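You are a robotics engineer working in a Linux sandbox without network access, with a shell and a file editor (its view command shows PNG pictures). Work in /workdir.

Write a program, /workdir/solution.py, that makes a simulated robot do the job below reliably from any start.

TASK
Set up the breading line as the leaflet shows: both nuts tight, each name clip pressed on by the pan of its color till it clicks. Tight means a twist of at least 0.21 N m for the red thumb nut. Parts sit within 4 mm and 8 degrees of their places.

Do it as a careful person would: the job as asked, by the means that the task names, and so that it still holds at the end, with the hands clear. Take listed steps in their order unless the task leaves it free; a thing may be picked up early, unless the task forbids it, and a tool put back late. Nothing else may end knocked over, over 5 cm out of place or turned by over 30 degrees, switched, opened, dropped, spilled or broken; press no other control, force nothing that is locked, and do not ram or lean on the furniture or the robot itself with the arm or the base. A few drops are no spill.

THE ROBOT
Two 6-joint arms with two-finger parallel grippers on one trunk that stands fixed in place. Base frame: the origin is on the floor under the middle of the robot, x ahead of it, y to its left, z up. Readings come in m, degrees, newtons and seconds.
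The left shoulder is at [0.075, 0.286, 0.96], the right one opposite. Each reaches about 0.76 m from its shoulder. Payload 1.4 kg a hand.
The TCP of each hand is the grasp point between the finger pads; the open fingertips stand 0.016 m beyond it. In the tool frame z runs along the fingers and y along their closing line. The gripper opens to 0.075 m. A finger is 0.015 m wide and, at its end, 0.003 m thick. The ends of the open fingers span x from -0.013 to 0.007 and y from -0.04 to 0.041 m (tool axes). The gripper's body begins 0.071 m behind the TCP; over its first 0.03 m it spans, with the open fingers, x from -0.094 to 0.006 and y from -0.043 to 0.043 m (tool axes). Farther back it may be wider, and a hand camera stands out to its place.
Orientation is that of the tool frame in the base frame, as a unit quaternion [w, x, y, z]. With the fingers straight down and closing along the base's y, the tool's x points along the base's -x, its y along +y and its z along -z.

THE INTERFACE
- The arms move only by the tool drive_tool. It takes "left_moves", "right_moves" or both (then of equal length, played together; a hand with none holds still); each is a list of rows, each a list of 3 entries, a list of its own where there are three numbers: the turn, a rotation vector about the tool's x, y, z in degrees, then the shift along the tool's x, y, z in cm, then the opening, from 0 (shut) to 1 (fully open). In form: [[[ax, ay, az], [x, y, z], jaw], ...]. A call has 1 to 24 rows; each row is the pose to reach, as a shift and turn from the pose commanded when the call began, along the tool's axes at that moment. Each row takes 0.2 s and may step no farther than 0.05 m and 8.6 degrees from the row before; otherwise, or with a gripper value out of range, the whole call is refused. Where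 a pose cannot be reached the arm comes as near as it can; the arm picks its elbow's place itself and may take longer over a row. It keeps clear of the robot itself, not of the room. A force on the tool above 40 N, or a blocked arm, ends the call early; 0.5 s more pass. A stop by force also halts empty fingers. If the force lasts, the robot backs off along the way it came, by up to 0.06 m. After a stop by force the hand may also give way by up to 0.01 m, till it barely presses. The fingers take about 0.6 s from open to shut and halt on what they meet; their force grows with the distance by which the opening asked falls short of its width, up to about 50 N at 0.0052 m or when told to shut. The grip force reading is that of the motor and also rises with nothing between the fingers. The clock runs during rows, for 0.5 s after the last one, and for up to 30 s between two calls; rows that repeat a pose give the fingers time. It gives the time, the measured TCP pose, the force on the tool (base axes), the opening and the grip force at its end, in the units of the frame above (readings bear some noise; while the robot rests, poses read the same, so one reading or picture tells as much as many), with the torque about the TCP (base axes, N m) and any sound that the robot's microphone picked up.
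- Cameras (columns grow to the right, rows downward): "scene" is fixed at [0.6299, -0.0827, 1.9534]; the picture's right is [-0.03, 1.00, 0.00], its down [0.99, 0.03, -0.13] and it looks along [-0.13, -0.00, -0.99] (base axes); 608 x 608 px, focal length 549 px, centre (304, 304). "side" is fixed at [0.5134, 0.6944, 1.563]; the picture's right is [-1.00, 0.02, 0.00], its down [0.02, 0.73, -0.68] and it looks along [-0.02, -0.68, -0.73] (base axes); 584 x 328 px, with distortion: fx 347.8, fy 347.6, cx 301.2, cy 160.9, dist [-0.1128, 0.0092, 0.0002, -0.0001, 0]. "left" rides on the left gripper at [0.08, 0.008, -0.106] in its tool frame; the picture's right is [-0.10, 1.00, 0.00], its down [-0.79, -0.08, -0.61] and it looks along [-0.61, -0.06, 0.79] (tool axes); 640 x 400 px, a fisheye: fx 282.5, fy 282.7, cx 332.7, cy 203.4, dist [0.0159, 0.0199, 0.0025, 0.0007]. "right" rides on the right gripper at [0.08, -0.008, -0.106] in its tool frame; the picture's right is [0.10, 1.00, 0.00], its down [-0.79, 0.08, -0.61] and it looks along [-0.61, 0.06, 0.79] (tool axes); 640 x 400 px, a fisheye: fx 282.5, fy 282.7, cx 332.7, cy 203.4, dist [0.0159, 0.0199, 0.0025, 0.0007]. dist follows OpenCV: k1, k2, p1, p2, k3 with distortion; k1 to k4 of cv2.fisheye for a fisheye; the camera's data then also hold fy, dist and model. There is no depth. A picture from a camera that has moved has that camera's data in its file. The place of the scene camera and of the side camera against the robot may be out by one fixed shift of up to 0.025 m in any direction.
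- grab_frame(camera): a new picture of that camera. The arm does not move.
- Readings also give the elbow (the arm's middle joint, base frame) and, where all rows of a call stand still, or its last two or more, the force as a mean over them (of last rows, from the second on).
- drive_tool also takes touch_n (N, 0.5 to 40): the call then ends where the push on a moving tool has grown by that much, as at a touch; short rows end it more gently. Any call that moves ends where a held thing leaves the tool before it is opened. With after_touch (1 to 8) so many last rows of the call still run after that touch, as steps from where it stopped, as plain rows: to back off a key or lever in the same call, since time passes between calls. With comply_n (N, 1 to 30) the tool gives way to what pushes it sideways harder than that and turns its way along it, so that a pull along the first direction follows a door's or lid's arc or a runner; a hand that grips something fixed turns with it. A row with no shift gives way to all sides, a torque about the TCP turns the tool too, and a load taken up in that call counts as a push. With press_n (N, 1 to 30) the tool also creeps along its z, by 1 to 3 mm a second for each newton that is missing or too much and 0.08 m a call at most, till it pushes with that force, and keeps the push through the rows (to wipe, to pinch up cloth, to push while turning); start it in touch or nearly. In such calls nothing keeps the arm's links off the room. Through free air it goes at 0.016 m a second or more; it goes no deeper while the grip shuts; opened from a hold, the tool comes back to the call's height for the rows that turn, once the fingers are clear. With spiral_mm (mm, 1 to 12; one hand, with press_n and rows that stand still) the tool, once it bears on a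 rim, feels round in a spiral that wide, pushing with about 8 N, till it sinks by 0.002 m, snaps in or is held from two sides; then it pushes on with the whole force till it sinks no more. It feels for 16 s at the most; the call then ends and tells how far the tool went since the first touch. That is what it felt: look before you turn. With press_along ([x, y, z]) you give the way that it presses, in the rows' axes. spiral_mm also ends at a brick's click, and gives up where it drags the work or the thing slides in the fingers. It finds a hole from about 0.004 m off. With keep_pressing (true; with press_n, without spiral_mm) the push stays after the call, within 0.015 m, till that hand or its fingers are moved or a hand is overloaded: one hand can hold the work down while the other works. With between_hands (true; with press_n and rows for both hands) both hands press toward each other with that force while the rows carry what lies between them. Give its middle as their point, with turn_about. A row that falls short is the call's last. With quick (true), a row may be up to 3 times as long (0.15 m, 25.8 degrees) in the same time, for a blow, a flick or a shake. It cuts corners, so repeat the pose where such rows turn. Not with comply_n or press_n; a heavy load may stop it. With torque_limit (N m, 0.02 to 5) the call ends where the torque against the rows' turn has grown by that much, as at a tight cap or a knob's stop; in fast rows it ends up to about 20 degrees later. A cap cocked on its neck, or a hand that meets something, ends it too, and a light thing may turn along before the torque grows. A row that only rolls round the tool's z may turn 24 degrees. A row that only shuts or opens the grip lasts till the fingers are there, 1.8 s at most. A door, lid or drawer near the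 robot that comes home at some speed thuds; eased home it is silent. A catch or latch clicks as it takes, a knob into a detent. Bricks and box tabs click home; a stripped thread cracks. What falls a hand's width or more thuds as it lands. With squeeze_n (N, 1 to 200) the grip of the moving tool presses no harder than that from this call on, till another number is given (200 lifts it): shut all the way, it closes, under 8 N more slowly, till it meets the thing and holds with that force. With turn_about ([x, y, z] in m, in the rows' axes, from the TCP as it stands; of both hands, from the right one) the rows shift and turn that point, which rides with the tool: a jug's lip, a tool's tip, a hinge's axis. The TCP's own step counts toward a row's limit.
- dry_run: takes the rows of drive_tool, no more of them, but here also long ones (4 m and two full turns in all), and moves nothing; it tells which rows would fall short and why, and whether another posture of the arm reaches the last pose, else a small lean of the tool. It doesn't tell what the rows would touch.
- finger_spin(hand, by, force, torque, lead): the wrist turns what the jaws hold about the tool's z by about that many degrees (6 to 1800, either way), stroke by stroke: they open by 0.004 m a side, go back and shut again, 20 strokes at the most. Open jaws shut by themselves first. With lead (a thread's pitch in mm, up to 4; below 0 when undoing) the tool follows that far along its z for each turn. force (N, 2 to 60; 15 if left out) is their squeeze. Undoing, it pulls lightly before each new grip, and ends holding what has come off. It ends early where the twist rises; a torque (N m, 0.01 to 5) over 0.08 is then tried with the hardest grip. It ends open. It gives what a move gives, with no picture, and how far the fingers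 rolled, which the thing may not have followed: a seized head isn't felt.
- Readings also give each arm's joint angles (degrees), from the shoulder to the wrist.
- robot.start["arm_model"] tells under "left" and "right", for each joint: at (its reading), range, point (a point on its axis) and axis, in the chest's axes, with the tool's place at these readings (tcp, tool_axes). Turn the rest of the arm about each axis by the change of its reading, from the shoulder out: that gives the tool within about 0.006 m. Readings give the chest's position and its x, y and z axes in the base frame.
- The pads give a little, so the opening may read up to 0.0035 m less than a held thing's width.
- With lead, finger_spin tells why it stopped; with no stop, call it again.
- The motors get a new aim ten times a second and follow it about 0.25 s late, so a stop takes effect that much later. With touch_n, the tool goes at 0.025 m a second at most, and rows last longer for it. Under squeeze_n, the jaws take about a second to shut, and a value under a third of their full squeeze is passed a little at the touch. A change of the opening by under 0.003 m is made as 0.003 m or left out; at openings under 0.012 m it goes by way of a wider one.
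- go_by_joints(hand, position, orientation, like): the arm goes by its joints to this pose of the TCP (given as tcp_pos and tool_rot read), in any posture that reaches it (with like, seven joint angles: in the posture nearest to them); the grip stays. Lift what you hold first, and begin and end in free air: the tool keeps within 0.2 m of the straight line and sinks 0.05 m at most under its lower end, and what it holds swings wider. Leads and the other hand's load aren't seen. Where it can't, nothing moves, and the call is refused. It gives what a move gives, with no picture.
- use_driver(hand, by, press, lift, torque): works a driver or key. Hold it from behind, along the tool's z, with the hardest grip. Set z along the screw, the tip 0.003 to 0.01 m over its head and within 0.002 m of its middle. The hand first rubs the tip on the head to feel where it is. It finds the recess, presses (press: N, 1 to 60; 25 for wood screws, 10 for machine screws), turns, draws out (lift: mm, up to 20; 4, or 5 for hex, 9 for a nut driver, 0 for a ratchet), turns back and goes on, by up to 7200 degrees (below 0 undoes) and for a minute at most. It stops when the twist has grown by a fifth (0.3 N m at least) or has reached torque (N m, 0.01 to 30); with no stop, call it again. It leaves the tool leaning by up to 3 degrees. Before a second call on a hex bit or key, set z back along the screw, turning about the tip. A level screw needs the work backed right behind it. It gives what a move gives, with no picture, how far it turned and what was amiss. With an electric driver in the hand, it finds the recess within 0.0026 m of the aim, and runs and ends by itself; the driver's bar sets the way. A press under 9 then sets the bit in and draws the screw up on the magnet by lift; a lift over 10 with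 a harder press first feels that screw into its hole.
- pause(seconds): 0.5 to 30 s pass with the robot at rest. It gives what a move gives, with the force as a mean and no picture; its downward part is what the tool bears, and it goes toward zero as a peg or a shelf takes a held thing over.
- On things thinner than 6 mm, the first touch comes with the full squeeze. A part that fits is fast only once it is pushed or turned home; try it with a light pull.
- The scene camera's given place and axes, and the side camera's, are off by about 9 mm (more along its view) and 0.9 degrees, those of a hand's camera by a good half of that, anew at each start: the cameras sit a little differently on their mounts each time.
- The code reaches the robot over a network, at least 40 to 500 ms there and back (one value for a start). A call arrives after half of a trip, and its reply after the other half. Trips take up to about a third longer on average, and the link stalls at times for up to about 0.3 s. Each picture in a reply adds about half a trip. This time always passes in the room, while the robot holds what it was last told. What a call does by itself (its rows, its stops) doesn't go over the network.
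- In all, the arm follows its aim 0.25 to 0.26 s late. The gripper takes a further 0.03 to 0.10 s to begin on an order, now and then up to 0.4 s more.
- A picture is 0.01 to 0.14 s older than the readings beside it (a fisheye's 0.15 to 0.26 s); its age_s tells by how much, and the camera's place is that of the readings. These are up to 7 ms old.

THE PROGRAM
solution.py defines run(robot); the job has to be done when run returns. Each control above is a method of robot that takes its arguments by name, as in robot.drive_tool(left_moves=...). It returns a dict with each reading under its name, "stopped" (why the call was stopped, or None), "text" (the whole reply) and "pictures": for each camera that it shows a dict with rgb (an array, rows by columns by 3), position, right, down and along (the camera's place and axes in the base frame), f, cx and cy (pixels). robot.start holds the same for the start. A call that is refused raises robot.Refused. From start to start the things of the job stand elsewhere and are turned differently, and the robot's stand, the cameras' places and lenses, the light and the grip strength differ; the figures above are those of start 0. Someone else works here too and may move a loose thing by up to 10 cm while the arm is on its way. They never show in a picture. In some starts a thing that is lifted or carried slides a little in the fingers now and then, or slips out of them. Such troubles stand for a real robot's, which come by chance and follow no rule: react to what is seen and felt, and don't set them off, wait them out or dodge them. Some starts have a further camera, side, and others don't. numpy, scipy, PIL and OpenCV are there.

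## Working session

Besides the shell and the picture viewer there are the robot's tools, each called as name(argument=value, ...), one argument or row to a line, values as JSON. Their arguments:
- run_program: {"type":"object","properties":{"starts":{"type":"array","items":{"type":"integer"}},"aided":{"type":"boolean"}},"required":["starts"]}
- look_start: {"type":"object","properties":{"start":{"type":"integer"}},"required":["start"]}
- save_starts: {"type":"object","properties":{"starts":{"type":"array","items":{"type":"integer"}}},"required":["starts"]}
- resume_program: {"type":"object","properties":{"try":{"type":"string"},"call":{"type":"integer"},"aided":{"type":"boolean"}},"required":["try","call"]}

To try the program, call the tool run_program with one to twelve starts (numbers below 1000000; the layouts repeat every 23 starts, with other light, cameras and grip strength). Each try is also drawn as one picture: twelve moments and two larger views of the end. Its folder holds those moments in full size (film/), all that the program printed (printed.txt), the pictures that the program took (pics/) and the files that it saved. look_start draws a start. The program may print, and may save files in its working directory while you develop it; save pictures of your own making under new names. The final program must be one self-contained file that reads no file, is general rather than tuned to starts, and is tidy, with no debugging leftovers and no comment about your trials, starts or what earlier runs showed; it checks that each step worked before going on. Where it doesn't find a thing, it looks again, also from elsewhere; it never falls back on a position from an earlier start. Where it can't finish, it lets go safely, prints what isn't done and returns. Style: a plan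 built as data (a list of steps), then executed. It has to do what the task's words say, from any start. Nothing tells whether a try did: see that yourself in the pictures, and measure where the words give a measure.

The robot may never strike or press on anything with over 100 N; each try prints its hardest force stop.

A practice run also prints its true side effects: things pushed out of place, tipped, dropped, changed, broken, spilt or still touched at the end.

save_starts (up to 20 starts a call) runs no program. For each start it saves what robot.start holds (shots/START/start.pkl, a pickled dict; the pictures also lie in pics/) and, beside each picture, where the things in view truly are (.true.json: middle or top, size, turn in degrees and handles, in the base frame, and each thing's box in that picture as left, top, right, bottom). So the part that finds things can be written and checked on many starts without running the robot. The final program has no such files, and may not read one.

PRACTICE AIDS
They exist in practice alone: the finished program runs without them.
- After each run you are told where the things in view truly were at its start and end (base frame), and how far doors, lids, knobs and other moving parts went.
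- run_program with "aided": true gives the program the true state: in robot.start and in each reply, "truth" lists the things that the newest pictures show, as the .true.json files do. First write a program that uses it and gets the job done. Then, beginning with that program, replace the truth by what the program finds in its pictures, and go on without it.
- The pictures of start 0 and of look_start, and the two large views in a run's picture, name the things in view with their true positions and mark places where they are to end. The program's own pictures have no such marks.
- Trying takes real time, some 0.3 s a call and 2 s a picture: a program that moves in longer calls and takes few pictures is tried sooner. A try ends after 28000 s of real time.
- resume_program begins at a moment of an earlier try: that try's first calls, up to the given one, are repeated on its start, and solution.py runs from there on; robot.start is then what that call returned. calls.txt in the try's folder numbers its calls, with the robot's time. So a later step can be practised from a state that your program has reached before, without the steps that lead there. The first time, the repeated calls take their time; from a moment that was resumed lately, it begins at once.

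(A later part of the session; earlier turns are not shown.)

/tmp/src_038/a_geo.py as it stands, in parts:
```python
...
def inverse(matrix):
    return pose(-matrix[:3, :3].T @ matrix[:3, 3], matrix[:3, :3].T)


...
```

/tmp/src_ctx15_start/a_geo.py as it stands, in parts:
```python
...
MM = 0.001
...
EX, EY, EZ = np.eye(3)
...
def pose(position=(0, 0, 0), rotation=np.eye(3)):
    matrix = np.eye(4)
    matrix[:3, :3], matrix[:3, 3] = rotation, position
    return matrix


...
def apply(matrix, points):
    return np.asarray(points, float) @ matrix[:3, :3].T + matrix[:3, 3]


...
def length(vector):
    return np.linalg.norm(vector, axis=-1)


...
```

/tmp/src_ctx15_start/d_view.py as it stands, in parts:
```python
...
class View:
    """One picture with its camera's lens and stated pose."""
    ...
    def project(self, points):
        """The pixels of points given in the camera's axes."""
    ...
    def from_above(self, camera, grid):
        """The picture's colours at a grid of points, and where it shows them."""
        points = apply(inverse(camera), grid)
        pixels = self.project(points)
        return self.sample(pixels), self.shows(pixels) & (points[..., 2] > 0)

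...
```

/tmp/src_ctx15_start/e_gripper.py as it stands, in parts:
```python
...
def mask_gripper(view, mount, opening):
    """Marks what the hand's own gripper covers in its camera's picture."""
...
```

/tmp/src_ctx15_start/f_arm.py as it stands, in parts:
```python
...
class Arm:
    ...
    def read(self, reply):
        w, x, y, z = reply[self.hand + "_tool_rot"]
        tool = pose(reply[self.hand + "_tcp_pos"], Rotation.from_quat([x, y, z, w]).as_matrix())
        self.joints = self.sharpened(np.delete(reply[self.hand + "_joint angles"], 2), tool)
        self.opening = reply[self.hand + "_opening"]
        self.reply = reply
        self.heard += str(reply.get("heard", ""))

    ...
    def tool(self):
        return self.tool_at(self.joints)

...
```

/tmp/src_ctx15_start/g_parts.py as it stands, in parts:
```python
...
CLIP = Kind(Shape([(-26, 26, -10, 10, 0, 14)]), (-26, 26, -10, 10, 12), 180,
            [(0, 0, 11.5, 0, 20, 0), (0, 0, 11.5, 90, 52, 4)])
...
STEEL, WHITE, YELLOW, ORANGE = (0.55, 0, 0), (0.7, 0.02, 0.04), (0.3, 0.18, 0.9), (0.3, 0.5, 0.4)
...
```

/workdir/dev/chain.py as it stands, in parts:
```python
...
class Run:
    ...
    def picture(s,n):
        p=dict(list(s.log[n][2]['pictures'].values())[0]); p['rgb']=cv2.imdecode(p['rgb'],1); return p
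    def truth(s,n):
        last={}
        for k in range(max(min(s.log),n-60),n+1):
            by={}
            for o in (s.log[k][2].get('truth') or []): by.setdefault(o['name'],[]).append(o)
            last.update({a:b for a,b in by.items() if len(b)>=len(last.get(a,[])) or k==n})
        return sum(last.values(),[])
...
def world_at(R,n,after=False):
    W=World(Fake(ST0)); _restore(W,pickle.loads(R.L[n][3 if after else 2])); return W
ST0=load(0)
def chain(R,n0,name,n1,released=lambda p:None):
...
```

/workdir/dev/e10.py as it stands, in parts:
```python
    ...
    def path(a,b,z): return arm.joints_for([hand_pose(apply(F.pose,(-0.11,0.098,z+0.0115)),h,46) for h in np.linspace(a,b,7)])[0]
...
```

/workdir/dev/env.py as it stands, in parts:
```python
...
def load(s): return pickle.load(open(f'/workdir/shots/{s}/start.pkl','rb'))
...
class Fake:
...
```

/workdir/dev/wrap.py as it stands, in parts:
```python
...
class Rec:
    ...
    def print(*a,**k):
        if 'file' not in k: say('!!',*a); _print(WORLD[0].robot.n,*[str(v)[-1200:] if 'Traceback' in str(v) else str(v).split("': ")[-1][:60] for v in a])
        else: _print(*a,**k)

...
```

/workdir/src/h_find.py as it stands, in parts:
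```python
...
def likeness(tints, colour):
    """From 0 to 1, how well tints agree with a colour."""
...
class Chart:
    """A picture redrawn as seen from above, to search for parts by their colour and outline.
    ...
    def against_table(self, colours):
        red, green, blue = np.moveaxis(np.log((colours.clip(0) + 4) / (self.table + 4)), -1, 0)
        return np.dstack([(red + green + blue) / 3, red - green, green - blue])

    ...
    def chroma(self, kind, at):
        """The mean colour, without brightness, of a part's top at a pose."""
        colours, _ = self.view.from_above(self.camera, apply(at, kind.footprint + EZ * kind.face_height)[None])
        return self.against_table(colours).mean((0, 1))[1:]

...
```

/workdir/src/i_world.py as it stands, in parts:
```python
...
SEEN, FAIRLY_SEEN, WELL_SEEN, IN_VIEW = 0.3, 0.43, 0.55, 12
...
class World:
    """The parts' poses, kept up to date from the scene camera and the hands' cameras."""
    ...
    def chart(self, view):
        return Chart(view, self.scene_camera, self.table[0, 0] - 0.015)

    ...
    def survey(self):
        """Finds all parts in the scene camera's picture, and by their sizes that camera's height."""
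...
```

run_program(
  starts=[345,346,347,350,351,353,354,356,357,358,360,362],
  aided=true,
)

```text
start 345: the program ran to its end; ended at 3051 s after 1297 calls; force stops 0; side effects: none; picture: runs/056_start345/film.png
truly, at the start (base frame, m): breading frame middle [0.622, -0.059, 0.778], turned -85.0 degrees; white breading pan middle [0.551, 0.264, 0.765], turned -4.0 degrees; yellow breading pan middle [0.782, 0.282, 0.765], turned -137.0 degrees; orange breading pan middle [0.418, 0.253, 0.765], turned -3.0 degrees; sifting grid middle [0.714, -0.337, 0.761], turned -74.0 degrees; draining grid middle [0.561, -0.352, 0.761], turned -6.0 degrees; drip bridge middle [0.476, -0.377, 0.755], turned -169.0 degrees; drip bridge middle [0.413, -0.369, 0.755], turned 0.0 degrees; fork cup middle [0.513, -0.584, 0.782], turned -74.0 degrees; splash guard middle [0.443, -0.05, 0.777], turned -90.0 degrees; starch name clip middle [0.38, -0.099, 0.747], turned 79.0 degrees; egg name clip middle [0.383, 0.05, 0.747], turned -111.0 degrees; crumbs name clip middle [0.382, -0.211, 0.747], turned -8.0 degrees; red thumb nut middle [0.399, 0.135, 0.748], turned 85.0 degrees; red thumb nut middle [0.356, -0.321, 0.748], turned 155.0 degrees
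truly, at the end (base frame, m): breading frame middle [0.446, -0.031, 0.778], turned -89.0 degrees; white breading pan middle [0.441, 0.101, 0.776], turned -88.0 degrees; yellow breading pan middle [0.443, -0.003, 0.776], turned 92.0 degrees; orange breading pan middle [0.446, -0.108, 0.776], turned 91.0 degrees; sifting grid middle [0.441, 0.102, 0.776], turned -88.0 degrees; draining grid middle [0.443, -0.003, 0.776], turned 90.0 degrees; drip bridge middle [0.442, 0.05, 0.805], turned -89.0 degrees; drip bridge middle [0.444, -0.055, 0.805], turned 91.0 degrees; fork cup middle [0.478, -0.19, 0.788], turned -28.0 degrees; splash guard middle [0.543, -0.001, 0.835], turned -89.0 degrees; starch name clip middle [0.344, 0.099, 0.805], turned -89.0 degrees; egg name clip middle [0.346, -0.006, 0.805], turned -89.0 degrees; crumbs name clip middle [0.349, -0.111, 0.805], turned 91.0 degrees; red thumb nut middle [0.545, -0.111, 0.812], turned 29.0 degrees; red thumb nut middle [0.539, 0.109, 0.812], turned -127.0 degrees
97 the starch clip is not where it was expected
984 the left arm was stopped: stopped in row 16 (left hand): the

start 346: the program ran to its end; ended at 3172 s after 1268 calls; force stops 0; side effects: none; picture: runs/056_start346/film.png
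truly, at the start (base frame, m): breading frame middle [0.603, -0.205, 0.778], turned -91.0 degrees; white breading pan middle [0.579, 0.123, 0.765], turned 6.0 degrees; yellow breading pan middle [0.766, 0.255, 0.765], turned 29.0 degrees; orange breading pan middle [0.432, 0.171, 0.765], turned -1.0 degrees; sifting grid middle [0.804, -0.425, 0.761], turned -23.0 degrees; draining grid middle [0.595, -0.55, 0.761], turned 169.0 degrees; drip bridge middle [0.435, -0.434, 0.755], turned 86.0 degrees; drip bridge middle [0.42, -0.58, 0.755], turned 13.0 degrees; fork cup middle [0.495, -0.629, 0.782], turned -169.0 degrees; splash guard middle [0.443, -0.149, 0.777], turned -92.0 degrees; starch name clip middle [0.366, -0.165, 0.747], turned -83.0 degrees; egg name clip middle [0.369, -0.072, 0.747], turned 103.0 degrees; crumbs name clip middle [0.366, -0.276, 0.747], turned 25.0 degrees; red thumb nut middle [0.473, 0.034, 0.748], turned 137.0 degrees; red thumb nut middle [0.437, -0.346, 0.748], turned 158.0 degrees
truly, at the end (base frame, m): breading frame middle [0.443, -0.199, 0.778], turned -89.0 degrees; white breading pan middle [0.439, -0.066, 0.776], turned 91.0 degrees; yellow breading pan middle [0.44, -0.171, 0.776], turned -89.0 degrees; orange breading pan middle [0.442, -0.276, 0.776], turned -89.0 degrees; sifting grid middle [0.442, -0.066, 0.776], turned 90.0 degrees; draining grid middle [0.442, -0.17, 0.776], turned -90.0 degrees; drip bridge middle [0.442, -0.224, 0.805], turned 90.0 degrees; drip bridge middle [0.44, -0.118, 0.805], turned 91.0 degrees; fork cup middle [0.473, -0.357, 0.788], turned 176.0 degrees; splash guard middle [0.54, -0.17, 0.835], turned -89.0 degrees; starch name clip middle [0.342, -0.067, 0.805], turned -90.0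 degrees; egg name clip middle [0.343, -0.172, 0.805], turned 92.0 degrees; crumbs name clip middle [0.344, -0.277, 0.805], turned 91.0 degrees; red thumb nut middle [0.538, -0.06, 0.812], turned -175.0 degrees; red thumb nut middle [0.54, -0.28, 0.812], turned -173.0 degrees
295 something is in the way of the left hand
1004 the sifting grid was out of reach

start 347: the program ran to its end; ended at 4285 s after 1674 calls; force stops 0; side effects: none; picture: runs/056_start347/film.png
truly, at the start (base frame, m): breading frame middle [0.667, 0.011, 0.778], turned -87.0 degrees; white breading pan middle [0.595, 0.388, 0.765], turned 1.0 degrees; yellow breading pan middle [0.789, 0.372, 0.765], turned -112.0 degrees; orange breading pan middle [0.46, 0.376, 0.765], turned -177.0 degrees; sifting grid middle [0.688, -0.258, 0.761], turned 94.0 degrees; draining grid middle [0.546, -0.282, 0.761], turned 21.0 degrees; drip bridge middle [0.474, -0.441, 0.755], turned -164.0 degrees; drip bridge middle [0.46, -0.25, 0.755], turned -1.0 degrees; fork cup middle [0.77, -0.385, 0.782], turned -160.0 degrees; splash guard middle [0.494, 0.052, 0.777], turned 92.0 degrees; starch name clip middle [0.424, 0.104, 0.747], turned -44.0 degrees; egg name clip middle [0.423, 0.171, 0.747], turned -71.0 degrees; crumbs name clip middle [0.42, 0.017, 0.747], turned -54.0 degrees; red thumb nut middle [0.547, 0.254, 0.748], turned -79.0 degrees; red thumb nut middle [0.502, -0.154, 0.748], turned -153.0 degrees
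truly, at the end (base frame, m): breading frame middle [0.497, 0.024, 0.778], turned -90.0 degrees; white breading pan middle [0.497, 0.156, 0.776], turned -91.0 degrees; yellow breading pan middle [0.495, 0.052, 0.776], turned -90.0 degrees; orange breading pan middle [0.495, -0.053, 0.776], turned 90.0 degrees; sifting grid middle [0.498, 0.158, 0.776], turned 90.0 degrees; draining grid middle [0.497, 0.052, 0.776], turned 89.0 degrees; drip bridge middle [0.495, 0.001, 0.805], turned -90.0 degrees; drip bridge middle [0.496, 0.105, 0.805], turned -90.0 degrees; fork cup middle [0.523, -0.136, 0.788], turned -115.0 degrees; splash guard middle [0.594, 0.051, 0.835], turned -90.0 degrees; starch name clip middle [0.398, 0.157, 0.805], turned -91.0 degrees; egg name clip middle [0.398, 0.052, 0.805], turned 89.0 degrees; crumbs name clip middle [0.397, -0.053, 0.805], turned 90.0 degrees; red thumb nut middle [0.594, 0.161, 0.812], turned -94.0 degrees; red thumb nut middle [0.593, -0.059, 0.812], turned 175.0 degrees
1537 the starch clip does not go onto its seat

start 350: the program ran to its end; ended at 3709 s after 1387 calls; force stops 0; side effects: none; picture: runs/056_start350/film.png
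truly, at the start (base frame, m): breading frame middle [0.65, 0.058, 0.778], turned -94.0 degrees; white breading pan middle [0.548, 0.406, 0.765], turned 0.0 degrees; yellow breading pan middle [0.703, 0.329, 0.765], turned 86.0 degrees; orange breading pan middle [0.411, 0.368, 0.765], turned -6.0 degrees; sifting grid middle [0.771, -0.226, 0.761], turned 125.0 degrees; draining grid middle [0.578, -0.224, 0.761], turned 0.0 degrees; drip bridge middle [0.497, -0.28, 0.755], turned -178.0 degrees; drip bridge middle [0.406, -0.285, 0.755], turned -15.0 degrees; fork cup middle [0.664, -0.354, 0.782], turned 136.0 degrees; splash guard middle [0.476, 0.05, 0.777], turned -93.0 degrees; starch name clip middle [0.371, 0.07, 0.747], turned -88.0 degrees; egg name clip middle [0.395, 0.17, 0.747], turned -10.0 degrees; crumbs name clip middle [0.393, -0.045, 0.747], turned -29.0 degrees; red thumb nut middle [0.416, 0.25, 0.748], turned 119.0 degrees; red thumb nut middle [0.382, -0.13, 0.748], turned -95.0 degrees
truly, at the end (base frame, m): breading frame middle [0.449, 0.045, 0.778], turned -90.0 degrees; white breading pan middle [0.448, 0.176, 0.776], turned -90.0 degrees; yellow breading pan middle [0.448, 0.072, 0.776], turned 90.0 degrees; orange breading pan middle [0.448, -0.032, 0.776], turned -91.0 degrees; sifting grid middle [0.448, 0.177, 0.776], turned -90.0 degrees; draining grid middle [0.449, 0.073, 0.776], turned -90.0 degrees; drip bridge middle [0.448, 0.126, 0.805], turned -90.0 degrees; drip bridge middle [0.448, 0.02, 0.805], turned -90.0 degrees; fork cup middle [0.477, -0.115, 0.788], turned -164.0 degrees; splash guard middle [0.548, 0.072, 0.835], turned -91.0 degrees; starch name clip middle [0.351, 0.178, 0.805], turned -91.0 degrees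; egg name clip middle [0.35, 0.073, 0.805], turned -90.0 degrees; crumbs name clip middle [0.349, -0.032, 0.805], turned 90.0 degrees; red thumb nut middle [0.547, 0.182, 0.812], turned -48.0 degrees; red thumb nut middle [0.545, -0.038, 0.812], turned -147.0 degrees
682 the left arm was stopped: stopped in row 18 (left hand): the
705 the left arm was stopped: stopped in row 18 (left hand): the
808 the right arm was stopped: stopped in row 1 (right hand): th

start 351: the program ran to its end; ended at 6319 s after 2729 calls; force stops 0; side effects: none; picture: runs/056_start351/film.png
truly, at the start (base frame, m): breading frame middle [0.656, -0.071, 0.778], turned 86.0 degrees; white breading pan middle [0.549, 0.245, 0.765], turned 0.0 degrees; yellow breading pan middle [0.794, 0.253, 0.765], turned 144.0 degrees; orange breading pan middle [0.408, 0.185, 0.765], turned -6.0 degrees; sifting grid middle [0.735, -0.429, 0.761], turned 29.0 degrees; draining grid middle [0.707, -0.564, 0.761], turned -81.0 degrees; drip bridge middle [0.408, -0.399, 0.755], turned 8.0 degrees; drip bridge middle [0.449, -0.548, 0.755], turned -21.0 degrees; fork cup middle [0.561, -0.316, 0.782], turned -156.0 degrees; splash guard middle [0.466, -0.103, 0.777], turned -90.0 degrees; starch name clip middle [0.407, -0.095, 0.747], turned 68.0 degrees; egg name clip middle [0.379, -0.02, 0.747], turned -97.0 degrees; crumbs name clip middle [0.41, -0.168, 0.747], turned -102.0 degrees; red thumb nut middle [0.377, 0.051, 0.748], turned -23.0 degrees; red thumb nut middle [0.392, -0.3, 0.748], turned -119.0 degrees
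truly, at the end (base frame, m): breading frame middle [0.453, -0.193, 0.778], turned 89.0 degrees; white breading pan middle [0.451, -0.327, 0.776], turned 89.0 degrees; yellow breading pan middle [0.453, -0.221, 0.776], turned 89.0 degrees; orange breading pan middle [0.455, -0.116, 0.776], turned 89.0 degrees; sifting grid middle [0.452, -0.324, 0.776], turned -91.0 degrees; draining grid middle [0.452, -0.222, 0.776], turned 89.0 degrees; drip bridge middle [0.452, -0.273, 0.805], turned 89.0 degrees; drip bridge middle [0.454, -0.168, 0.805], turned -91.0 degrees; fork cup middle [0.528, -0.572, 0.782], turned -127.0 degrees; splash guard middle [0.354, -0.219, 0.835], turned 89.0 degrees; starch name clip middle [0.55, -0.327, 0.805], turned -90.0 degrees; egg name clip middle [0.381, -0.569, 0.747], turned 62.0 degrees; crumbs name clip middle [0.563, -0.446, 0.747], turned 179.0 degrees; red thumb nut middle [0.357, -0.109, 0.812], turned 82.0 degrees; red thumb nut middle [0.354, -0.329, 0.812], turned -77.0 degrees
742 the right arm was stopped: stopped in row 4 (right hand): th
1300 the crumbs clip does not go onto its seat
1550 the egg clip does not go onto its seat
1820 the crumbs clip does not go onto its seat
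1845 the crumbs clip cannot be put down the way it is held
2078 the crumbs clip does not go onto its seat
2258 the crumbs clip does not go onto its seat
2461 the egg clip does not go onto its seat
2710 the crumbs clip does not go onto its seat
2729 NOT DONE press the name clips on

start 353: the program ran to its end; ended at 3129 s after 1282 calls; force stops 0; side effects: none; picture: runs/056_start353/film.png
truly, at the start (base frame, m): breading frame middle [0.657, -0.027, 0.778], turned -79.0 degrees; white breading pan middle [0.534, 0.299, 0.765], turned -2.0 degrees; yellow breading pan middle [0.698, 0.358, 0.765], turned 40.0 degrees; orange breading pan middle [0.401, 0.332, 0.765], turned -170.0 degrees; sifting grid middle [0.778, -0.411, 0.761], turned 77.0 degrees; draining grid middle [0.58, -0.356, 0.761], turned 11.0 degrees; drip bridge middle [0.424, -0.406, 0.755], turned 61.0 degrees; drip bridge middle [0.569, -0.488, 0.755], turned 88.0 degrees; fork cup middle [0.67, -0.302, 0.782], turned -174.0 degrees; splash guard middle [0.459, -0.028, 0.777], turned -93.0 degrees; starch name clip middle [0.383, -0.036, 0.747], turned 87.0 degrees; egg name clip middle [0.396, 0.045, 0.747], turned -88.0 degrees; crumbs name clip middle [0.36, -0.161, 0.747], turned -82.0 degrees; red thumb nut middle [0.424, 0.174, 0.748], turned -88.0 degrees; red thumb nut middle [0.438, -0.262, 0.748], turned 103.0 degrees
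truly, at the end (base frame, m): breading frame middle [0.44, -0.064, 0.778], turned -89.0 degrees; white breading pan middle [0.435, 0.069, 0.776], turned -89.0 degrees; yellow breading pan middle [0.437, -0.037, 0.776], turned 91.0 degrees; orange breading pan middle [0.44, -0.142, 0.776], turned 91.0 degrees; sifting grid middle [0.437, 0.069, 0.776], turned 91.0 degrees; draining grid middle [0.439, -0.036, 0.776], turned 91.0 degrees; drip bridge middle [0.44, -0.089, 0.805], turned 91.0 degrees; drip bridge middle [0.437, 0.016, 0.805], turned 91.0 degrees; fork cup middle [0.47, -0.223, 0.788], turned 142.0 degrees; splash guard middle [0.536, -0.034, 0.835], turned -89.0 degrees; starch name clip middle [0.338, 0.067, 0.805], turned 90.0 degrees; egg name clip middle [0.34, -0.038, 0.805], turned -89.0 degrees; crumbs name clip middle [0.341, -0.143, 0.805], turned -90.0 degrees; red thumb nut middle [0.534, 0.076, 0.812], turned -119.0 degrees; red thumb nut middle [0.538, -0.144, 0.812], turned 176.0 degrees
962 something is in the way of the right hand

start 354: the program ran to its end; ended at 4084 s after 1551 calls; force stops 0; side effects: none; picture: runs/056_start354/film.png
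truly, at the start (base frame, m): breading frame middle [0.696, 0.017, 0.778], turned -92.0 degrees; white breading pan middle [0.614, 0.354, 0.765], turned -9.0 degrees; yellow breading pan middle [0.795, 0.377, 0.765], turned 171.0 degrees; orange breading pan middle [0.47, 0.414, 0.765], turned 0.0 degrees; sifting grid middle [0.685, -0.269, 0.761], turned -3.0 degrees; draining grid middle [0.606, -0.436, 0.761], turned -118.0 degrees; drip bridge middle [0.553, -0.258, 0.755], turned -94.0 degrees; drip bridge middle [0.448, -0.276, 0.755], turned 11.0 degrees; fork cup middle [0.473, -0.482, 0.782], turned 114.0 degrees; splash guard middle [0.501, 0.046, 0.777], turned -90.0 degrees; starch name clip middle [0.437, 0.031, 0.747], turned 160.0 degrees; egg name clip middle [0.416, 0.087, 0.747], turned -22.0 degrees; crumbs name clip middle [0.434, -0.033, 0.747], turned 69.0 degrees; red thumb nut middle [0.489, 0.239, 0.748], turned -27.0 degrees; red thumb nut middle [0.47, -0.135, 0.748], turned 7.0 degrees
truly, at the end (base frame, m): breading frame middle [0.487, 0.067, 0.778], turned -90.0 degrees; white breading pan middle [0.484, 0.2, 0.776], turned -90.0 degrees; yellow breading pan middle [0.485, 0.094, 0.776], turned 90.0 degrees; orange breading pan middle [0.484, -0.011, 0.776], turned -90.0 degrees; sifting grid middle [0.484, 0.199, 0.776], turned 89.0 degrees; draining grid middle [0.487, 0.094, 0.776], turned -90.0 degrees; drip bridge middle [0.485, 0.041, 0.805], turned -90.0 degrees; drip bridge middle [0.485, 0.146, 0.805], turned -90.0 degrees; fork cup middle [0.514, -0.093, 0.788], turned 175.0 degrees; splash guard middle [0.584, 0.094, 0.835], turned -90.0 degrees; starch name clip middle [0.387, 0.2, 0.805], turned 90.0 degrees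; egg name clip middle [0.387, 0.095, 0.805], turned 90.0 degrees; crumbs name clip middle [0.387, -0.01, 0.805], turned 89.0 degrees; red thumb nut middle [0.583, -0.016, 0.812], turned 78.0 degrees; red thumb nut middle [0.583, 0.204, 0.812], turned 104.0 degrees
1141 the bridge 2 is not where it was expected
1166 the bridge 2 cannot be put down the way it is held
1467 the starch clip cannot be put down the way it is held

start 356: the program ran to its end; ended at 3367 s after 1391 calls; force stops 0; side effects: none; picture: runs/056_start356/film.png
truly, at the start (base frame, m): breading frame middle [0.692, 0.005, 0.778], turned -77.0 degrees; white breading pan middle [0.555, 0.338, 0.765], turned -1.0 degrees; yellow breading pan middle [0.732, 0.427, 0.765], turned -170.0 degrees; orange breading pan middle [0.42, 0.325, 0.765], turned 0.0 degrees; sifting grid middle [0.711, -0.438, 0.761], turned -83.0 degrees; draining grid middle [0.61, -0.29, 0.761], turned 12.0 degrees; drip bridge middle [0.743, -0.283, 0.755], turned -93.0 degrees; drip bridge middle [0.405, -0.266, 0.755], turned 6.0 degrees; fork cup middle [0.471, -0.445, 0.782], turned 134.0 degrees; splash guard middle [0.457, 0.016, 0.777], turned -88.0 degrees; starch name clip middle [0.369, -0.027, 0.747], turned -118.0 degrees; egg name clip middle [0.387, 0.162, 0.747], turned 142.0 degrees; crumbs name clip middle [0.387, -0.089, 0.747], turned 4.0 degrees; red thumb nut middle [0.471, 0.2, 0.748], turned -153.0 degrees; red thumb nut middle [0.415, -0.162, 0.748], turned 120.0 degrees
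truly, at the end (base frame, m): breading frame middle [0.443, 0.017, 0.778], turned -91.0 degrees; white breading pan middle [0.443, 0.15, 0.776], turned -90.0 degrees; yellow breading pan middle [0.441, 0.045, 0.776], turned 90.0 degrees; orange breading pan middle [0.441, -0.06, 0.776], turned -91.0 degrees; sifting grid middle [0.445, 0.149, 0.776], turned -90.0 degrees; draining grid middle [0.442, 0.046, 0.776], turned 90.0 degrees; drip bridge middle [0.444, 0.098, 0.805], turned -90.0 degrees; drip bridge middle [0.442, -0.008, 0.805], turned -90.0 degrees; fork cup middle [0.471, -0.143, 0.788], turned -151.0 degrees; splash guard middle [0.541, 0.044, 0.835], turned -91.0 degrees; starch name clip middle [0.345, 0.151, 0.805], turned -91.0 degrees; egg name clip middle [0.344, 0.046, 0.805], turned -91.0 degrees; crumbs name clip middle [0.343, -0.059, 0.805], turned 90.0 degrees; red thumb nut middle [0.539, -0.066, 0.812], turned 33.0 degrees; red thumb nut middle [0.541, 0.154, 0.812], turned 147.0 degrees

start 357: the program ran to its end; ended at 3584 s after 1314 calls; force stops 0; side effects: none; picture: runs/056_start357/film.png
truly, at the start (base frame, m): breading frame middle [0.642, -0.126, 0.778], turned -86.0 degrees; white breading pan middle [0.553, 0.2, 0.765], turned -2.0 degrees; yellow breading pan middle [0.716, 0.214, 0.765], turned -178.0 degrees; orange breading pan middle [0.408, 0.201, 0.765], turned -23.0 degrees; sifting grid middle [0.742, -0.432, 0.761], turned -179.0 degrees; draining grid middle [0.682, -0.552, 0.761], turned -88.0 degrees; drip bridge middle [0.628, -0.418, 0.755], turned 19.0 degrees; drip bridge middle [0.466, -0.519, 0.755], turned -6.0 degrees; fork cup middle [0.38, -0.399, 0.782],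 turned 59.0 degrees; splash guard middle [0.459, -0.082, 0.777], turned -97.0 degrees; starch name clip middle [0.453, -0.293, 0.747], turned -159.0 degrees; egg name clip middle [0.362, -0.09, 0.747], turned 152.0 degrees; crumbs name clip middle [0.373, -0.316, 0.747], turned -95.0 degrees; red thumb nut middle [0.375, -0.005, 0.748], turned 158.0 degrees; red thumb nut middle [0.455, -0.389, 0.748], turned 71.0 degrees
truly, at the end (base frame, m): breading frame middle [0.425, -0.119, 0.778], turned -89.0 degrees; white breading pan middle [0.422, 0.013, 0.776], turned 90.0 degrees; yellow breading pan middle [0.422, -0.091, 0.776], turned 91.0 degrees; orange breading pan middle [0.424, -0.196, 0.776], turned -89.0 degrees; sifting grid middle [0.423, 0.013, 0.776], turned -89.0 degrees; draining grid middle [0.424, -0.092, 0.776], turned -89.0 degrees; drip bridge middle [0.422, -0.039, 0.805], turned 90.0 degrees; drip bridge middle [0.424, -0.143, 0.805], turned 91.0 degrees; fork cup middle [0.456, -0.278, 0.788], turned 1.0 degrees; splash guard middle [0.522, -0.091, 0.835], turned -89.0 degrees; starch name clip middle [0.323, 0.012, 0.805], turned -89.0 degrees; egg name clip middle [0.325, -0.093, 0.805], turned -89.0 degrees; crumbs name clip middle [0.326, -0.198, 0.805], turned -89.0 degrees; red thumb nut middle [0.523, -0.2, 0.812], turned -145.0 degrees; red thumb nut middle [0.519, 0.02, 0.812], turned -81.0 degrees
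27 the nut 1 is not where it was expected

start 358: the program ran to its end; ended at 3384 s after 1401 calls; force stops 0; side effects: none; picture: runs/056_start358/film.png
truly, at the start (base frame, m): breading frame middle [0.643, 0.079, 0.778], turned -98.0 degrees; white breading pan middle [0.563, 0.424, 0.765], turned 8.0 degrees; yellow breading pan middle [0.749, 0.459, 0.765], turned -90.0 degrees; orange breading pan middle [0.419, 0.466, 0.765], turned 11.0 degrees; sifting grid middle [0.705, -0.317, 0.761], turned 4.0 degrees; draining grid middle [0.559, -0.302, 0.761], turned -36.0 degrees; drip bridge middle [0.439, -0.457, 0.755], turned 83.0 degrees; drip bridge middle [0.529, -0.197, 0.755], turned -94.0 degrees; fork cup middle [0.389, -0.377, 0.782], turned 49.0 degrees; splash guard middle [0.446, 0.084, 0.777], turned -91.0 degrees; starch name clip middle [0.363, 0.085, 0.747], turned -89.0 degrees; egg name clip middle [0.381, 0.228, 0.747], turned -151.0 degrees; crumbs name clip middle [0.392, 0.008, 0.747], turned -106.0 degrees; red thumb nut middle [0.439, 0.306, 0.748], turned -110.0 degrees; red thumb nut middle [0.378, -0.125, 0.748], turned -60.0 degrees
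truly, at the end (base frame, m): breading frame middle [0.443, 0.04, 0.778], turned -91.0 degrees; white breading pan middle [0.441, 0.173, 0.776], turned -91.0 degrees; yellow breading pan middle [0.442, 0.069, 0.776], turned -91.0 degrees; orange breading pan middle [0.44, -0.038, 0.776], turned -91.0 degrees; sifting grid middle [0.443, 0.174, 0.776], turned 88.0 degrees; draining grid middle [0.442, 0.068, 0.776], turned -91.0 degrees; drip bridge middle [0.439, 0.015, 0.805], turned 89.0 degrees; drip bridge middle [0.441, 0.12, 0.805], turned -90.0 degrees; fork cup middle [0.469, -0.12, 0.788], turned 19.0 degrees; splash guard middle [0.541, 0.068, 0.835], turned -90.0 degrees; starch name clip middle [0.344, 0.174, 0.805], turned -91.0 degrees; egg name clip middle [0.343, 0.069, 0.805], turned -91.0 degrees; crumbs name clip middle [0.342, -0.036, 0.805], turned -91.0 degrees; red thumb nut middle [0.54, 0.177, 0.812], turned -158.0 degrees; red thumb nut middle [0.538, -0.043, 0.812], turned -47.0 degrees
512 the nut 1 does not go onto its seat
1319 the egg clip is not where it was expected

start 360: the program ran to its end; ended at 3351 s after 1355 calls; force stops 0; side effects: none; picture: runs/056_start360/film.png
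truly, at the start (base frame, m): breading frame middle [0.724, 0.034, 0.778], turned -88.0 degrees; white breading pan middle [0.55, 0.325, 0.765], turned 0.0 degrees; yellow breading pan middle [0.719, 0.358, 0.765], turned -132.0 degrees; orange breading pan middle [0.414, 0.343, 0.765], turned -172.0 degrees; sifting grid middle [0.782, -0.291, 0.761], turned -97.0 degrees; draining grid middle [0.576, -0.404, 0.761], turned -103.0 degrees; drip bridge middle [0.594, -0.269, 0.755], turned 68.0 degrees; drip bridge middle [0.423, -0.3, 0.755], turned -162.0 degrees; fork cup middle [0.488, -0.503, 0.782], turned -94.0 degrees; splash guard middle [0.444, 0.0, 0.777], turned -90.0 degrees; starch name clip middle [0.373, 0.077, 0.747], turned 13.0 degrees; egg name clip middle [0.529, -0.034, 0.747], turned -52.0 degrees; crumbs name clip middle [0.39, -0.092, 0.747], turned 102.0 degrees; red thumb nut middle [0.515, 0.153, 0.748], turned -147.0 degrees; red thumb nut middle [0.493, -0.159, 0.748], turned 177.0 degrees
truly, at the end (base frame, m): breading frame middle [0.451, -0.003, 0.778], turned -90.0 degrees; white breading pan middle [0.447, 0.13, 0.776], turned -89.0 degrees; yellow breading pan middle [0.448, 0.025, 0.776], turned -89.0 degrees; orange breading pan middle [0.449, -0.08, 0.776], turned -90.0 degrees; sifting grid middle [0.449, 0.13, 0.776], turned -89.0 degrees; draining grid middle [0.451, 0.024, 0.776], turned -89.0 degrees; drip bridge middle [0.448, 0.078, 0.805], turned 91.0 degrees; drip bridge middle [0.449, -0.027, 0.805], turned -89.0 degrees; fork cup middle [0.48, -0.162, 0.788], turned -41.0 degrees; splash guard middle [0.548, 0.027, 0.835], turned -90.0 degrees; starch name clip middle [0.35, 0.129, 0.805], turned 90.0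 degrees; egg name clip middle [0.351, 0.024, 0.805], turned -90.0 degrees; crumbs name clip middle [0.352, -0.081, 0.805], turned 90.0 degrees; red thumb nut middle [0.546, 0.136, 0.812], turned -111.0 degrees; red thumb nut middle [0.548, -0.084, 0.812], turned 95.0 degrees
1103 the right arm was stopped: out of reach

start 362: the program ran to its end; ended at 3301 s after 1330 calls; force stops 0; side effects: none; picture: runs/056_start362/film.png
truly, at the start (base frame, m): breading frame middle [0.618, 0.164, 0.778], turned -94.0 degrees; white breading pan middle [0.535, 0.501, 0.765], turned 3.0 degrees; yellow breading pan middle [0.72, 0.497, 0.765], turned -13.0 degrees; orange breading pan middle [0.371, 0.449, 0.765], turned 14.0 degrees; sifting grid middle [0.716, -0.121, 0.761], turned 71.0 degrees; draining grid middle [0.583, -0.198, 0.761], turned -167.0 degrees; drip bridge middle [0.448, -0.168, 0.755], turned -3.0 degrees; drip bridge middle [0.327, -0.184, 0.755], turned -7.0 degrees; fork cup middle [0.417, -0.284, 0.782], turned -74.0 degrees; splash guard middle [0.383, 0.195, 0.777], turned -86.0 degrees; starch name clip middle [0.325, 0.118, 0.747], turned -75.0 degrees; egg name clip middle [0.312, 0.211, 0.747], turned -3.0 degrees; crumbs name clip middle [0.454, 0.06, 0.747], turned -66.0 degrees; red thumb nut middle [0.443, 0.297, 0.748], turned 81.0 degrees; red thumb nut middle [0.376, -0.051, 0.748], turned -138.0 degrees
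truly, at the end (base frame, m): breading frame middle [0.394, 0.127, 0.778], turned -90.0 degrees; white breading pan middle [0.391, 0.26, 0.776], turned -90.0 degrees; yellow breading pan middle [0.391, 0.153, 0.776], turned -90.0 degrees; orange breading pan middle [0.392, 0.049, 0.776], turned -90.0 degrees; sifting grid middle [0.393, 0.259, 0.776], turned -90.0 degrees; draining grid middle [0.393, 0.155, 0.776], turned -90.0 degrees; drip bridge middle [0.392, 0.207, 0.805], turned -90.0 degrees; drip bridge middle [0.393, 0.101, 0.805], turned 90.0 degrees; fork cup middle [0.423, -0.033, 0.788], turned -15.0 degrees; splash guard middle [0.491, 0.155, 0.835], turned -90.0 degrees; starch name clip middle [0.294, 0.259, 0.805], turned 89.0 degrees; egg name clip middle [0.294, 0.154, 0.805], turned 90.0 degrees; crumbs name clip middle [0.294, 0.049, 0.805], turned -91.0 degrees; red thumb nut middle [0.49, 0.264, 0.812], turned -47.0 degrees; red thumb nut middle [0.491, 0.044, 0.812], turned 174.0 degrees
205 the left arm was stopped: out of reach
235 the guard is not where it was expected
```

```bash
cd /workdir && export OMP_NUM_THREADS=1 OPENBLAS_NUM_THREADS=1 && python dev/ev.py 056 2>&1 | cut -c1-220; grep -n "clip" runs/056_start351/trace.txt | grep -v "look\|lay " | cut -c1-170 | sed -n '1,200p' | awk -F: '$1>0' | grep "move\|!!\|let_go" | tail -50
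```

```text
345 15 
346 15 sifg(-0,2,0|-1,0)
347 15 sifg(-2,2,0|0,0) drib(-2,-0,0|0,0)
350 15 
351 15 drag(-2,2,0|-0,0) **forc(-538,-110,-6|0,0) **eggc(-350,165,-58|-27,0) **cruc(-329,-15,-58|90,0)
353 15 
354 15 drag(1,2,0|0,0)
356 15 sifg(1,2,0|1,0)
357 15 
358 15 
360 15 drag(1,2,0|0,0)
362 15 
43:  89  282s move egg clip right p35 h0 t0 cost 7.8 spot 0.58 -0.44 0.74
52: 107  331s let_go egg clip (-354.6 68.0 z12.1 yaw-85.9 tilt0.7) 0.74/32 TRUE(59 281 z0 yaw177 tilt0)
54: 111  337s   let_go -> egg clip (-354.8 68.6 z0.3 yaw-85.6 tilt0.2) 0.76/55 TRUE(59 281 z0 yaw177 tilt0)
55: 111  337s move crumbs clip right p10 h0 t0 cost 8.5 spot 0.40 -0.57 0.74
64: 129  384s let_go crumbs clip (-491.6 240.3 z10.5 yaw153.9 tilt0.2) 0.86/39 TRUE(-352 66 z0 yaw95 tilt0)
66: 133  390s   let_go -> crumbs clip (-491.9 243.3 z0.4 yaw153.8 tilt0.3) 0.85/59 TRUE(-352 66 z0 yaw95 tilt0)
67: 133  390s move starch clip right p28 h0 t0 cost 9.1 spot 0.57 -0.49 0.74
76: 149  432s let_go starch clip (-410.0 82.7 z13.0 yaw-86.0 tilt0.5) 0.53/33 TRUE(-407 80 z0 yaw-86 tilt0)
78: 153  437s   let_go -> starch clip (-409.7 83.6 z0.4 yaw-86.0 tilt0.2) 0.68/56 TRUE(-407 80 z0 yaw-86 tilt0)
415:1063 2958s move crumbs clip right p-25 h0 t0 cost 1.8 seat
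493:!! Trouble in 'press the name clips on': the crumbs clip does not go onto its seat
498:1306 3453s let_go crumbs clip (-354.4 59.9 z10.0 yaw151.2 tilt0.2) 0.94/40 TRUE(-222 -116 z0 yaw92 tilt0)
500:1310 3459s   let_go -> crumbs clip (-355.1 61.5 z0.0 yaw151.1 tilt0.1) 0.95/75 TRUE(-222 -116 z0 yaw92 tilt0)
502:1316 3474s move egg clip right p28 h0 t0 cost 2.1 seat
582:!! Trouble in 'press the name clips on': the egg clip does not go onto its seat
588:1558 3960s let_go egg clip (-225.9 -113.5 z9.0 yaw-89.8 tilt1.1) 0.68/37 TRUE(-353 63 z0 yaw-29 tilt0)
590:1562 3966s   let_go -> egg clip (-224.4 -113.2 z0.3 yaw-90.4 tilt0.3) 0.80/57 TRUE(-353 63 z0 yaw-29 tilt0)
592:1568 3979s move crumbs clip right p-25 h0 t0 cost 2.1 seat
674:!! Trouble in 'press the name clips on': the crumbs clip does not go onto its seat
679:1826 4499s let_go crumbs clip (-354.9 57.0 z11.9 yaw-28.9 tilt0.6) 0.94/40 TRUE(-223 -115 z0 yaw90 tilt0)
681:1830 4504s   let_go -> crumbs clip (-354.5 59.2 z0.3 yaw-29.1 tilt0.3) 0.94/74 TRUE(-223 -115 z0 yaw90 tilt0)
683:1836 4519s move crumbs clip right p28 h0 t0 cost 4.0 seat
689:!! Trouble in 'press the name clips on': the crumbs clip cannot be put down the way it is held
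694:1850 4551s let_go crumbs clip (-356.1 59.2 z9.6 yaw-28.9 tilt0.2) 0.84/37 TRUE(-223 -115 z0 yaw90 tilt0)
696:1854 4556s   let_go -> crumbs clip (-355.0 60.9 z0.3 yaw-29.0 tilt0.3) 0.84/57 TRUE(-223 -115 z0 yaw90 tilt0)
698:1859 4568s move starch clip right p20 h0 t0 cost 4.3 seat
712:1895 4651s let_go starch clip (-106.6 -97.3 z60.2 yaw-179.6 tilt1.1) 0.67/38 TRUE(-105 -99 z58 yaw-179 tilt0)
714:1899 4656s   let_go -> starch clip (-107.3 -97.6 z58.3 yaw-179.6 tilt0.7) 0.67/58 TRUE(-105 -99 z58 yaw-179 tilt0)
715:1899 4656s move crumbs clip right p-25 h0 t0 cost 4.8 seat
785:!! Trouble in 'press the name clips on': the crumbs clip does not go onto its seat
790:2084 5032s let_go crumbs clip (-353.6 56.7 z13.9 yaw-27.6 tilt0.9) 0.94/34 TRUE(-223 -115 z0 yaw90 tilt0)
792:2088 5038s   let_go -> crumbs clip (-352.7 63.4 z1.9 yaw-27.8 tilt0.5) 0.95/58 TRUE(-223 -115 z0 yaw90 tilt0)
794:2094 5052s move crumbs clip right p28 h1 t0 cost 4.7 seat
862:!! Trouble in 'press the name clips on': the crumbs clip does not go onto its seat
868:2267 5389s let_go crumbs clip (-355.1 71.8 z9.0 yaw-28.0 tilt0.5) 0.82/61 TRUE(-223 -115 z0 yaw90 tilt0)
870:2271 5395s   let_go -> crumbs clip (-354.2 71.0 z2.7 yaw-27.8 tilt0.5) 0.74/75 TRUE(-223 -115 z0 yaw90 tilt0)
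872:2276 5406s move egg clip right p28 h0 t0 cost 5.4 seat
945:!! Trouble in 'press the name clips on': the egg clip does not go onto its seat
950:2467 5788s let_go egg clip (-221.2 -111.6 z10.9 yaw-89.5 tilt0.1) 0.65/35 TRUE(-349 66 z0 yaw152 tilt0)
952:2471 5793s   let_go -> egg clip (-225.0 -111.9 z0.7 yaw-91.0 tilt0.3) 0.80/57 TRUE(-349 66 z0 yaw152 tilt0)
954:2477 5807s move crumbs clip right p-25 h0 t0 cost 5.8 seat
1030:!! Trouble in 'press the name clips on': the crumbs clip does not go onto its seat
1035:2720 6299s let_go crumbs clip (-352.4 62.0 z9.3 yaw152.2 tilt0.2) 0.94/34 TRUE(-224 -113 z0 yaw90 tilt0)
1037:2724 6304s   let_go -> crumbs clip (-352.0 65.9 z1.4 yaw152.9 tilt0.3) 0.95/57 TRUE(-224 -113 z0 yaw90 tilt0)
1038:!! NOT DONE press the name clips on
```

```bash
cd /workdir && export OMP_NUM_THREADS=1 OPENBLAS_NUM_THREADS=1 && sed -n '415,432p' runs/056_start351/trace.txt | cut -c1-170; cat > dev/t_x.py <<'E'
exec(open('/workdir/dev/chain.py').read())
more=pickle.load(open('/workdir/scenes2.pkl','rb')); ims=[]
for t in [d.split('/')[-1] for d in sorted(glob.glob('/workdir/runs/056_*'))]:
    R=Run(t); n=min(n for n,l in R.log.items() if l[0]=='grab_frame' and l[1]['camera']=='scene'); pic,T=R.picture(n),R.log[n][2]['truth']
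    if t not in dict(more): more.append((t,(pic,T)))
    if t.endswith('351'):
        V=View(pic)
        for o in T:
            if 'clip' in o['name']:
                px=V.project(apply(inverse(V.stated),np.array(o['centre']))).round().astype(int)
                ims.append(cv2.resize(V.rgb[px[1]-24:px[1]+24,px[0]-24:px[0]+24],None,fx=6,fy=6,interpolation=cv2.INTER_NEAREST)); print(o['name'])
        W=World(Fake(ST0)); W.robot.next={'pictures':{'scene':pic}}; W.survey(); ch=W.chart(V)
        for p in W.parts.values():
            if p.kind is CLIP: print(p.name,p.pose[:2,3].round(3).tolist(),ch.chroma(CLIP,p.pose).round(3).tolist(),p.mark)
        h=[cv2.resize(R.picture(k)['rgb'][::-1,::-1],(432,270)) for k in sorted(R.L) if k>89][:2]
    del R
pickle.dump(more,open('/workdir/scenes2.pkl','wb'))
cv2.imwrite('/workdir/v/a.png',np.vstack([np.hstack(ims),np.hstack(h)])[...,::-1])
E
python dev/t_x.py
```

```text
1063 2958s move crumbs clip right p-25 h0 t0 cost 1.8 seat
             look 1066 [ 1.3 -0.2 -1.   0.4 -0.2 -0. ] frame 0.71/11 crumbs clip 0.96/54
             look 1068 [ 0.8 -0.4 -0.8  0.4 -0.2  0. ] frame 0.71/10 crumbs clip 0.94/59
             look 1070 [ 0.5  0.1 -0.7  0.3 -0.2  0.1] frame 0.65/7 crumbs clip 0.93/66
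             look 1074 [ 0.6 -0.2 -0.9  0.2 -0.1  0.1] frame 0.71/8 crumbs clip 0.93/34
1074 2984s   pick -> open 19.3 off [-0.  -0.1  0.8 -0.1  0.1  0. ] 0.93/34
             look 1077 [-0.6 -0.2  0.7 -0.1 -0.4  0.1] frame 0.86/94 crumbs clip 0.84/34
             look 1082 [-0.2 -0.6  1.1 -0.1 -0.4  0. ] frame 0.86/94 crumbs clip 0.85/34
             look 1086 [-0.  -0.2  1.  -0.1 -0.5  0.1] frame 0.85/86 crumbs clip 0.84/34
1086 3015s   close_in -> crumbs clip (104.7 -99.1 z68.9 yaw0.3 tilt0.4) 0.84/34 TRUE(-222 -116 z0 yaw92 tilt0)
             look 1089 [ 0.2 -0.2  1.7 -0.  -0.4  0.1] frame 0.87/77 crumbs clip 0.85/34
1098 3040s   press_home -> False [0.3, 0.9, 2.3]
1098 3040s   next_offset -> [-1.5 -0.5] after [ 0.   0.  -0.1] TRUE(-222 -116 z0 yaw92 tilt0)
             look 1103 [-0.5  0.7  0.8 -0.1 -0.3  0.2] frame 0.85/93 crumbs clip 0.86/34
             look 1107 [ 0.3 -0.7  0.5 -0.1 -0.2 -0. ] frame 0.86/85 crumbs clip 0.84/34
             look 1110 [-0.1 -0.1  0.3 -0.1 -0.2  0.1] frame 0.86/87 crumbs clip 0.85/34
1110 3062s   close_in -> crumbs clip (104.0 -98.8 z65.9 yaw0.1 tilt1.1) 0.85/34 TRUE(-222 -116 z0 yaw92 tilt0)
             look 1112 [ 0.3 -0.3  0.9 -0.  -0.3  0. ] frame 0.87/85 crumbs clip 0.86/34
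starch name clip
egg name clip
crumbs name clip
egg clip [0.432, -0.161] [0.14100000262260437, 0.14300000667572021] 0.8425499136001022
crumbs clip [0.402, -0.014] [0.03200000151991844, 0.052000001072883606] 0.8935444518592028
starch clip [0.429, -0.088] [0.02800000086426735, -0.004000000189989805] 0.9036241021263981
```

View /workdir/v/a.png

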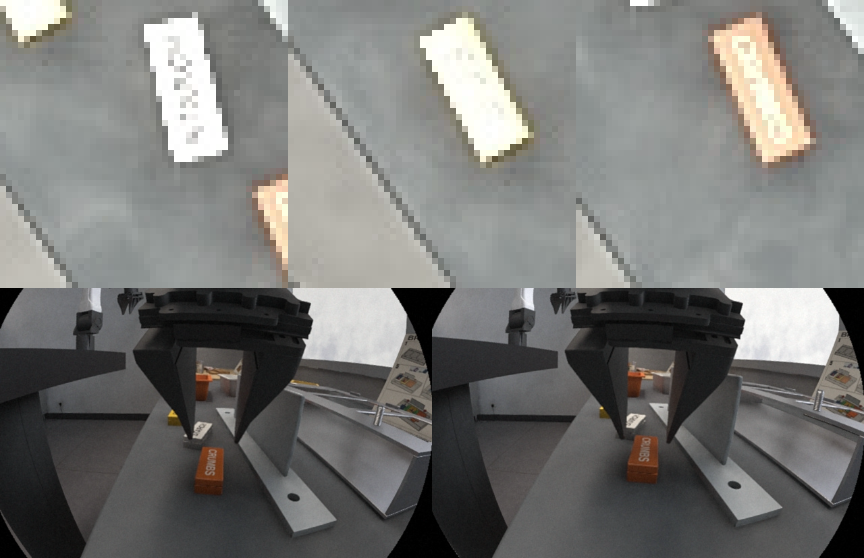

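```bash
cd /workdir && export OMP_NUM_THREADS=1 OPENBLAS_NUM_THREADS=1 && cat > dev/t_x.py <<'E'
exec(open('/workdir/dev/chain.py').read())
out=[]
for t in [d.split('/')[-1] for d in sorted(glob.glob('/workdir/runs/05[06]_*')) if os.path.exists(d+'/states.pkl')][int(sys.argv[1])::2]:
    R=Run(t)
    for l in R.trace:
        m=re.match(r' *(\d+) +\d+s move (\w+ clip) (left|right)',l)
        if not m: continue
        ns=[n for n in sorted(R.L) if n>int(m[1])][:2]
        for k,n in enumerate(ns):
            W=world_at(R,n,True); p=W.parts[m[2]]; arm=[a for a in W.arms if a.hand==R.L[n][1]][0]
            if p.agreement<SEEN or p.holder: continue
            V=View(R.picture(n)); mask_gripper(V,arm.mount,arm.opening); cam=arm.tool@arm.mount
            T=[o for o in R.truth(n) if 'clip' in o['name']]; o=min(T,key=lambda o:length(np.array(o['centre'][:2])-p.pose[:2,3]))
            pts=np.array([0.8*CLIP.footprint+EZ*z*MM for z in (3,7,11)]); col,shown=V.from_above(cam,apply(p.pose,pts)); ti=Chart(V,cam).against_table(col)[shown]
            out.append((t[-3:],n,k,o['name'][:3],shown.mean(),likeness(ti,YELLOW).mean(),likeness(ti,ORANGE).mean(),*np.median(ti,0)))
    del R
pickle.dump(out,open('/tmp/col%s.pkl'%sys.argv[1],'wb'))
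E
(python dev/t_x.py 0 & python dev/t_x.py 1; wait) 2>&1 | tail -5; python - <<'E'
import pickle,numpy as np
np.set_printoptions(precision=2,suppress=True)
o=pickle.load(open('/tmp/col0.pkl','rb'))+pickle.load(open('/tmp/col1.pkl','rb'))
for k in (0,1):
  for n in ('egg','cru','sta'):
    A=np.array([r[4:] for r in o if r[2]==k and r[3]==n]); print(k,n,len(A),'min',A.min(0),'med',np.median(A,0),'max',A.max(0))
E
```

```text
0 egg 49 min [ 1.    0.14  0.   -0.32  0.02  0.09] med [ 1.    0.96  0.   -0.04  0.18  1.06] max [1.   0.99 0.05 0.54 0.23 1.64]
0 cru 45 min [ 1.    0.    0.11 -0.5   0.19  0.02] med [ 1.    0.06  0.53 -0.18  0.61  0.65] max [1.   0.21 0.83 0.53 0.7  1.07]
0 sta 47 min [ 0.99  0.    0.   -0.06 -0.09 -0.13] med [1.   0.   0.   0.52 0.02 0.03] max [1.   0.   0.02 0.72 0.05 0.07]
1 egg 49 min [ 1.    0.13  0.   -0.56  0.01  0.05] med [ 1.    0.93  0.   -0.18  0.19  0.88] max [1.   0.98 0.17 0.5  0.25 1.58]
1 cru 45 min [ 1.    0.    0.12 -0.76  0.11 -0.01] med [ 1.    0.03  0.52 -0.3   0.61  0.58] max [1.   0.19 0.81 0.57 0.71 1.09]
1 sta 47 min [ 1.    0.    0.   -0.15 -0.07 -0.06] med [1.   0.   0.   0.35 0.02 0.03] max [1.   0.   0.02 0.67 0.05 0.1 ]
```

```bash
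cd /workdir && python - <<'E'
import pickle,numpy as np
o=pickle.load(open('/tmp/col0.pkl','rb'))+pickle.load(open('/tmp/col1.pkl','rb'))
for r in sorted([r for r in o if r[3]!='sta'],key=lambda r:(r[5]-r[6])*(1 if r[3]=='egg' else -1))[:10]: print(r[:4],np.round(r[4:],2))
E
```

```text
('351', 1319, 0, 'cru') [1.   0.   0.11 0.41 0.19 0.02]
('351', 1321, 1, 'cru') [ 1.    0.    0.12  0.42  0.11 -0.01]
('302', 70, 0, 'cru') [ 1.    0.21  0.33 -0.19  0.6   0.92]
('306', 49, 1, 'egg') [1.   0.13 0.   0.38 0.02 0.05]
('306', 46, 0, 'egg') [1.   0.14 0.   0.34 0.02 0.09]
('351', 2282, 1, 'cru') [1.   0.   0.14 0.38 0.22 0.04]
('318', 1601, 1, 'egg') [1.   0.19 0.05 0.5  0.12 0.21]
('319', 1293, 1, 'egg') [1.   0.17 0.02 0.44 0.06 0.13]
('302', 72, 1, 'cru') [ 1.    0.19  0.34 -0.3   0.64  0.94]
('351', 2279, 0, 'cru') [1.   0.   0.17 0.35 0.27 0.06]
```

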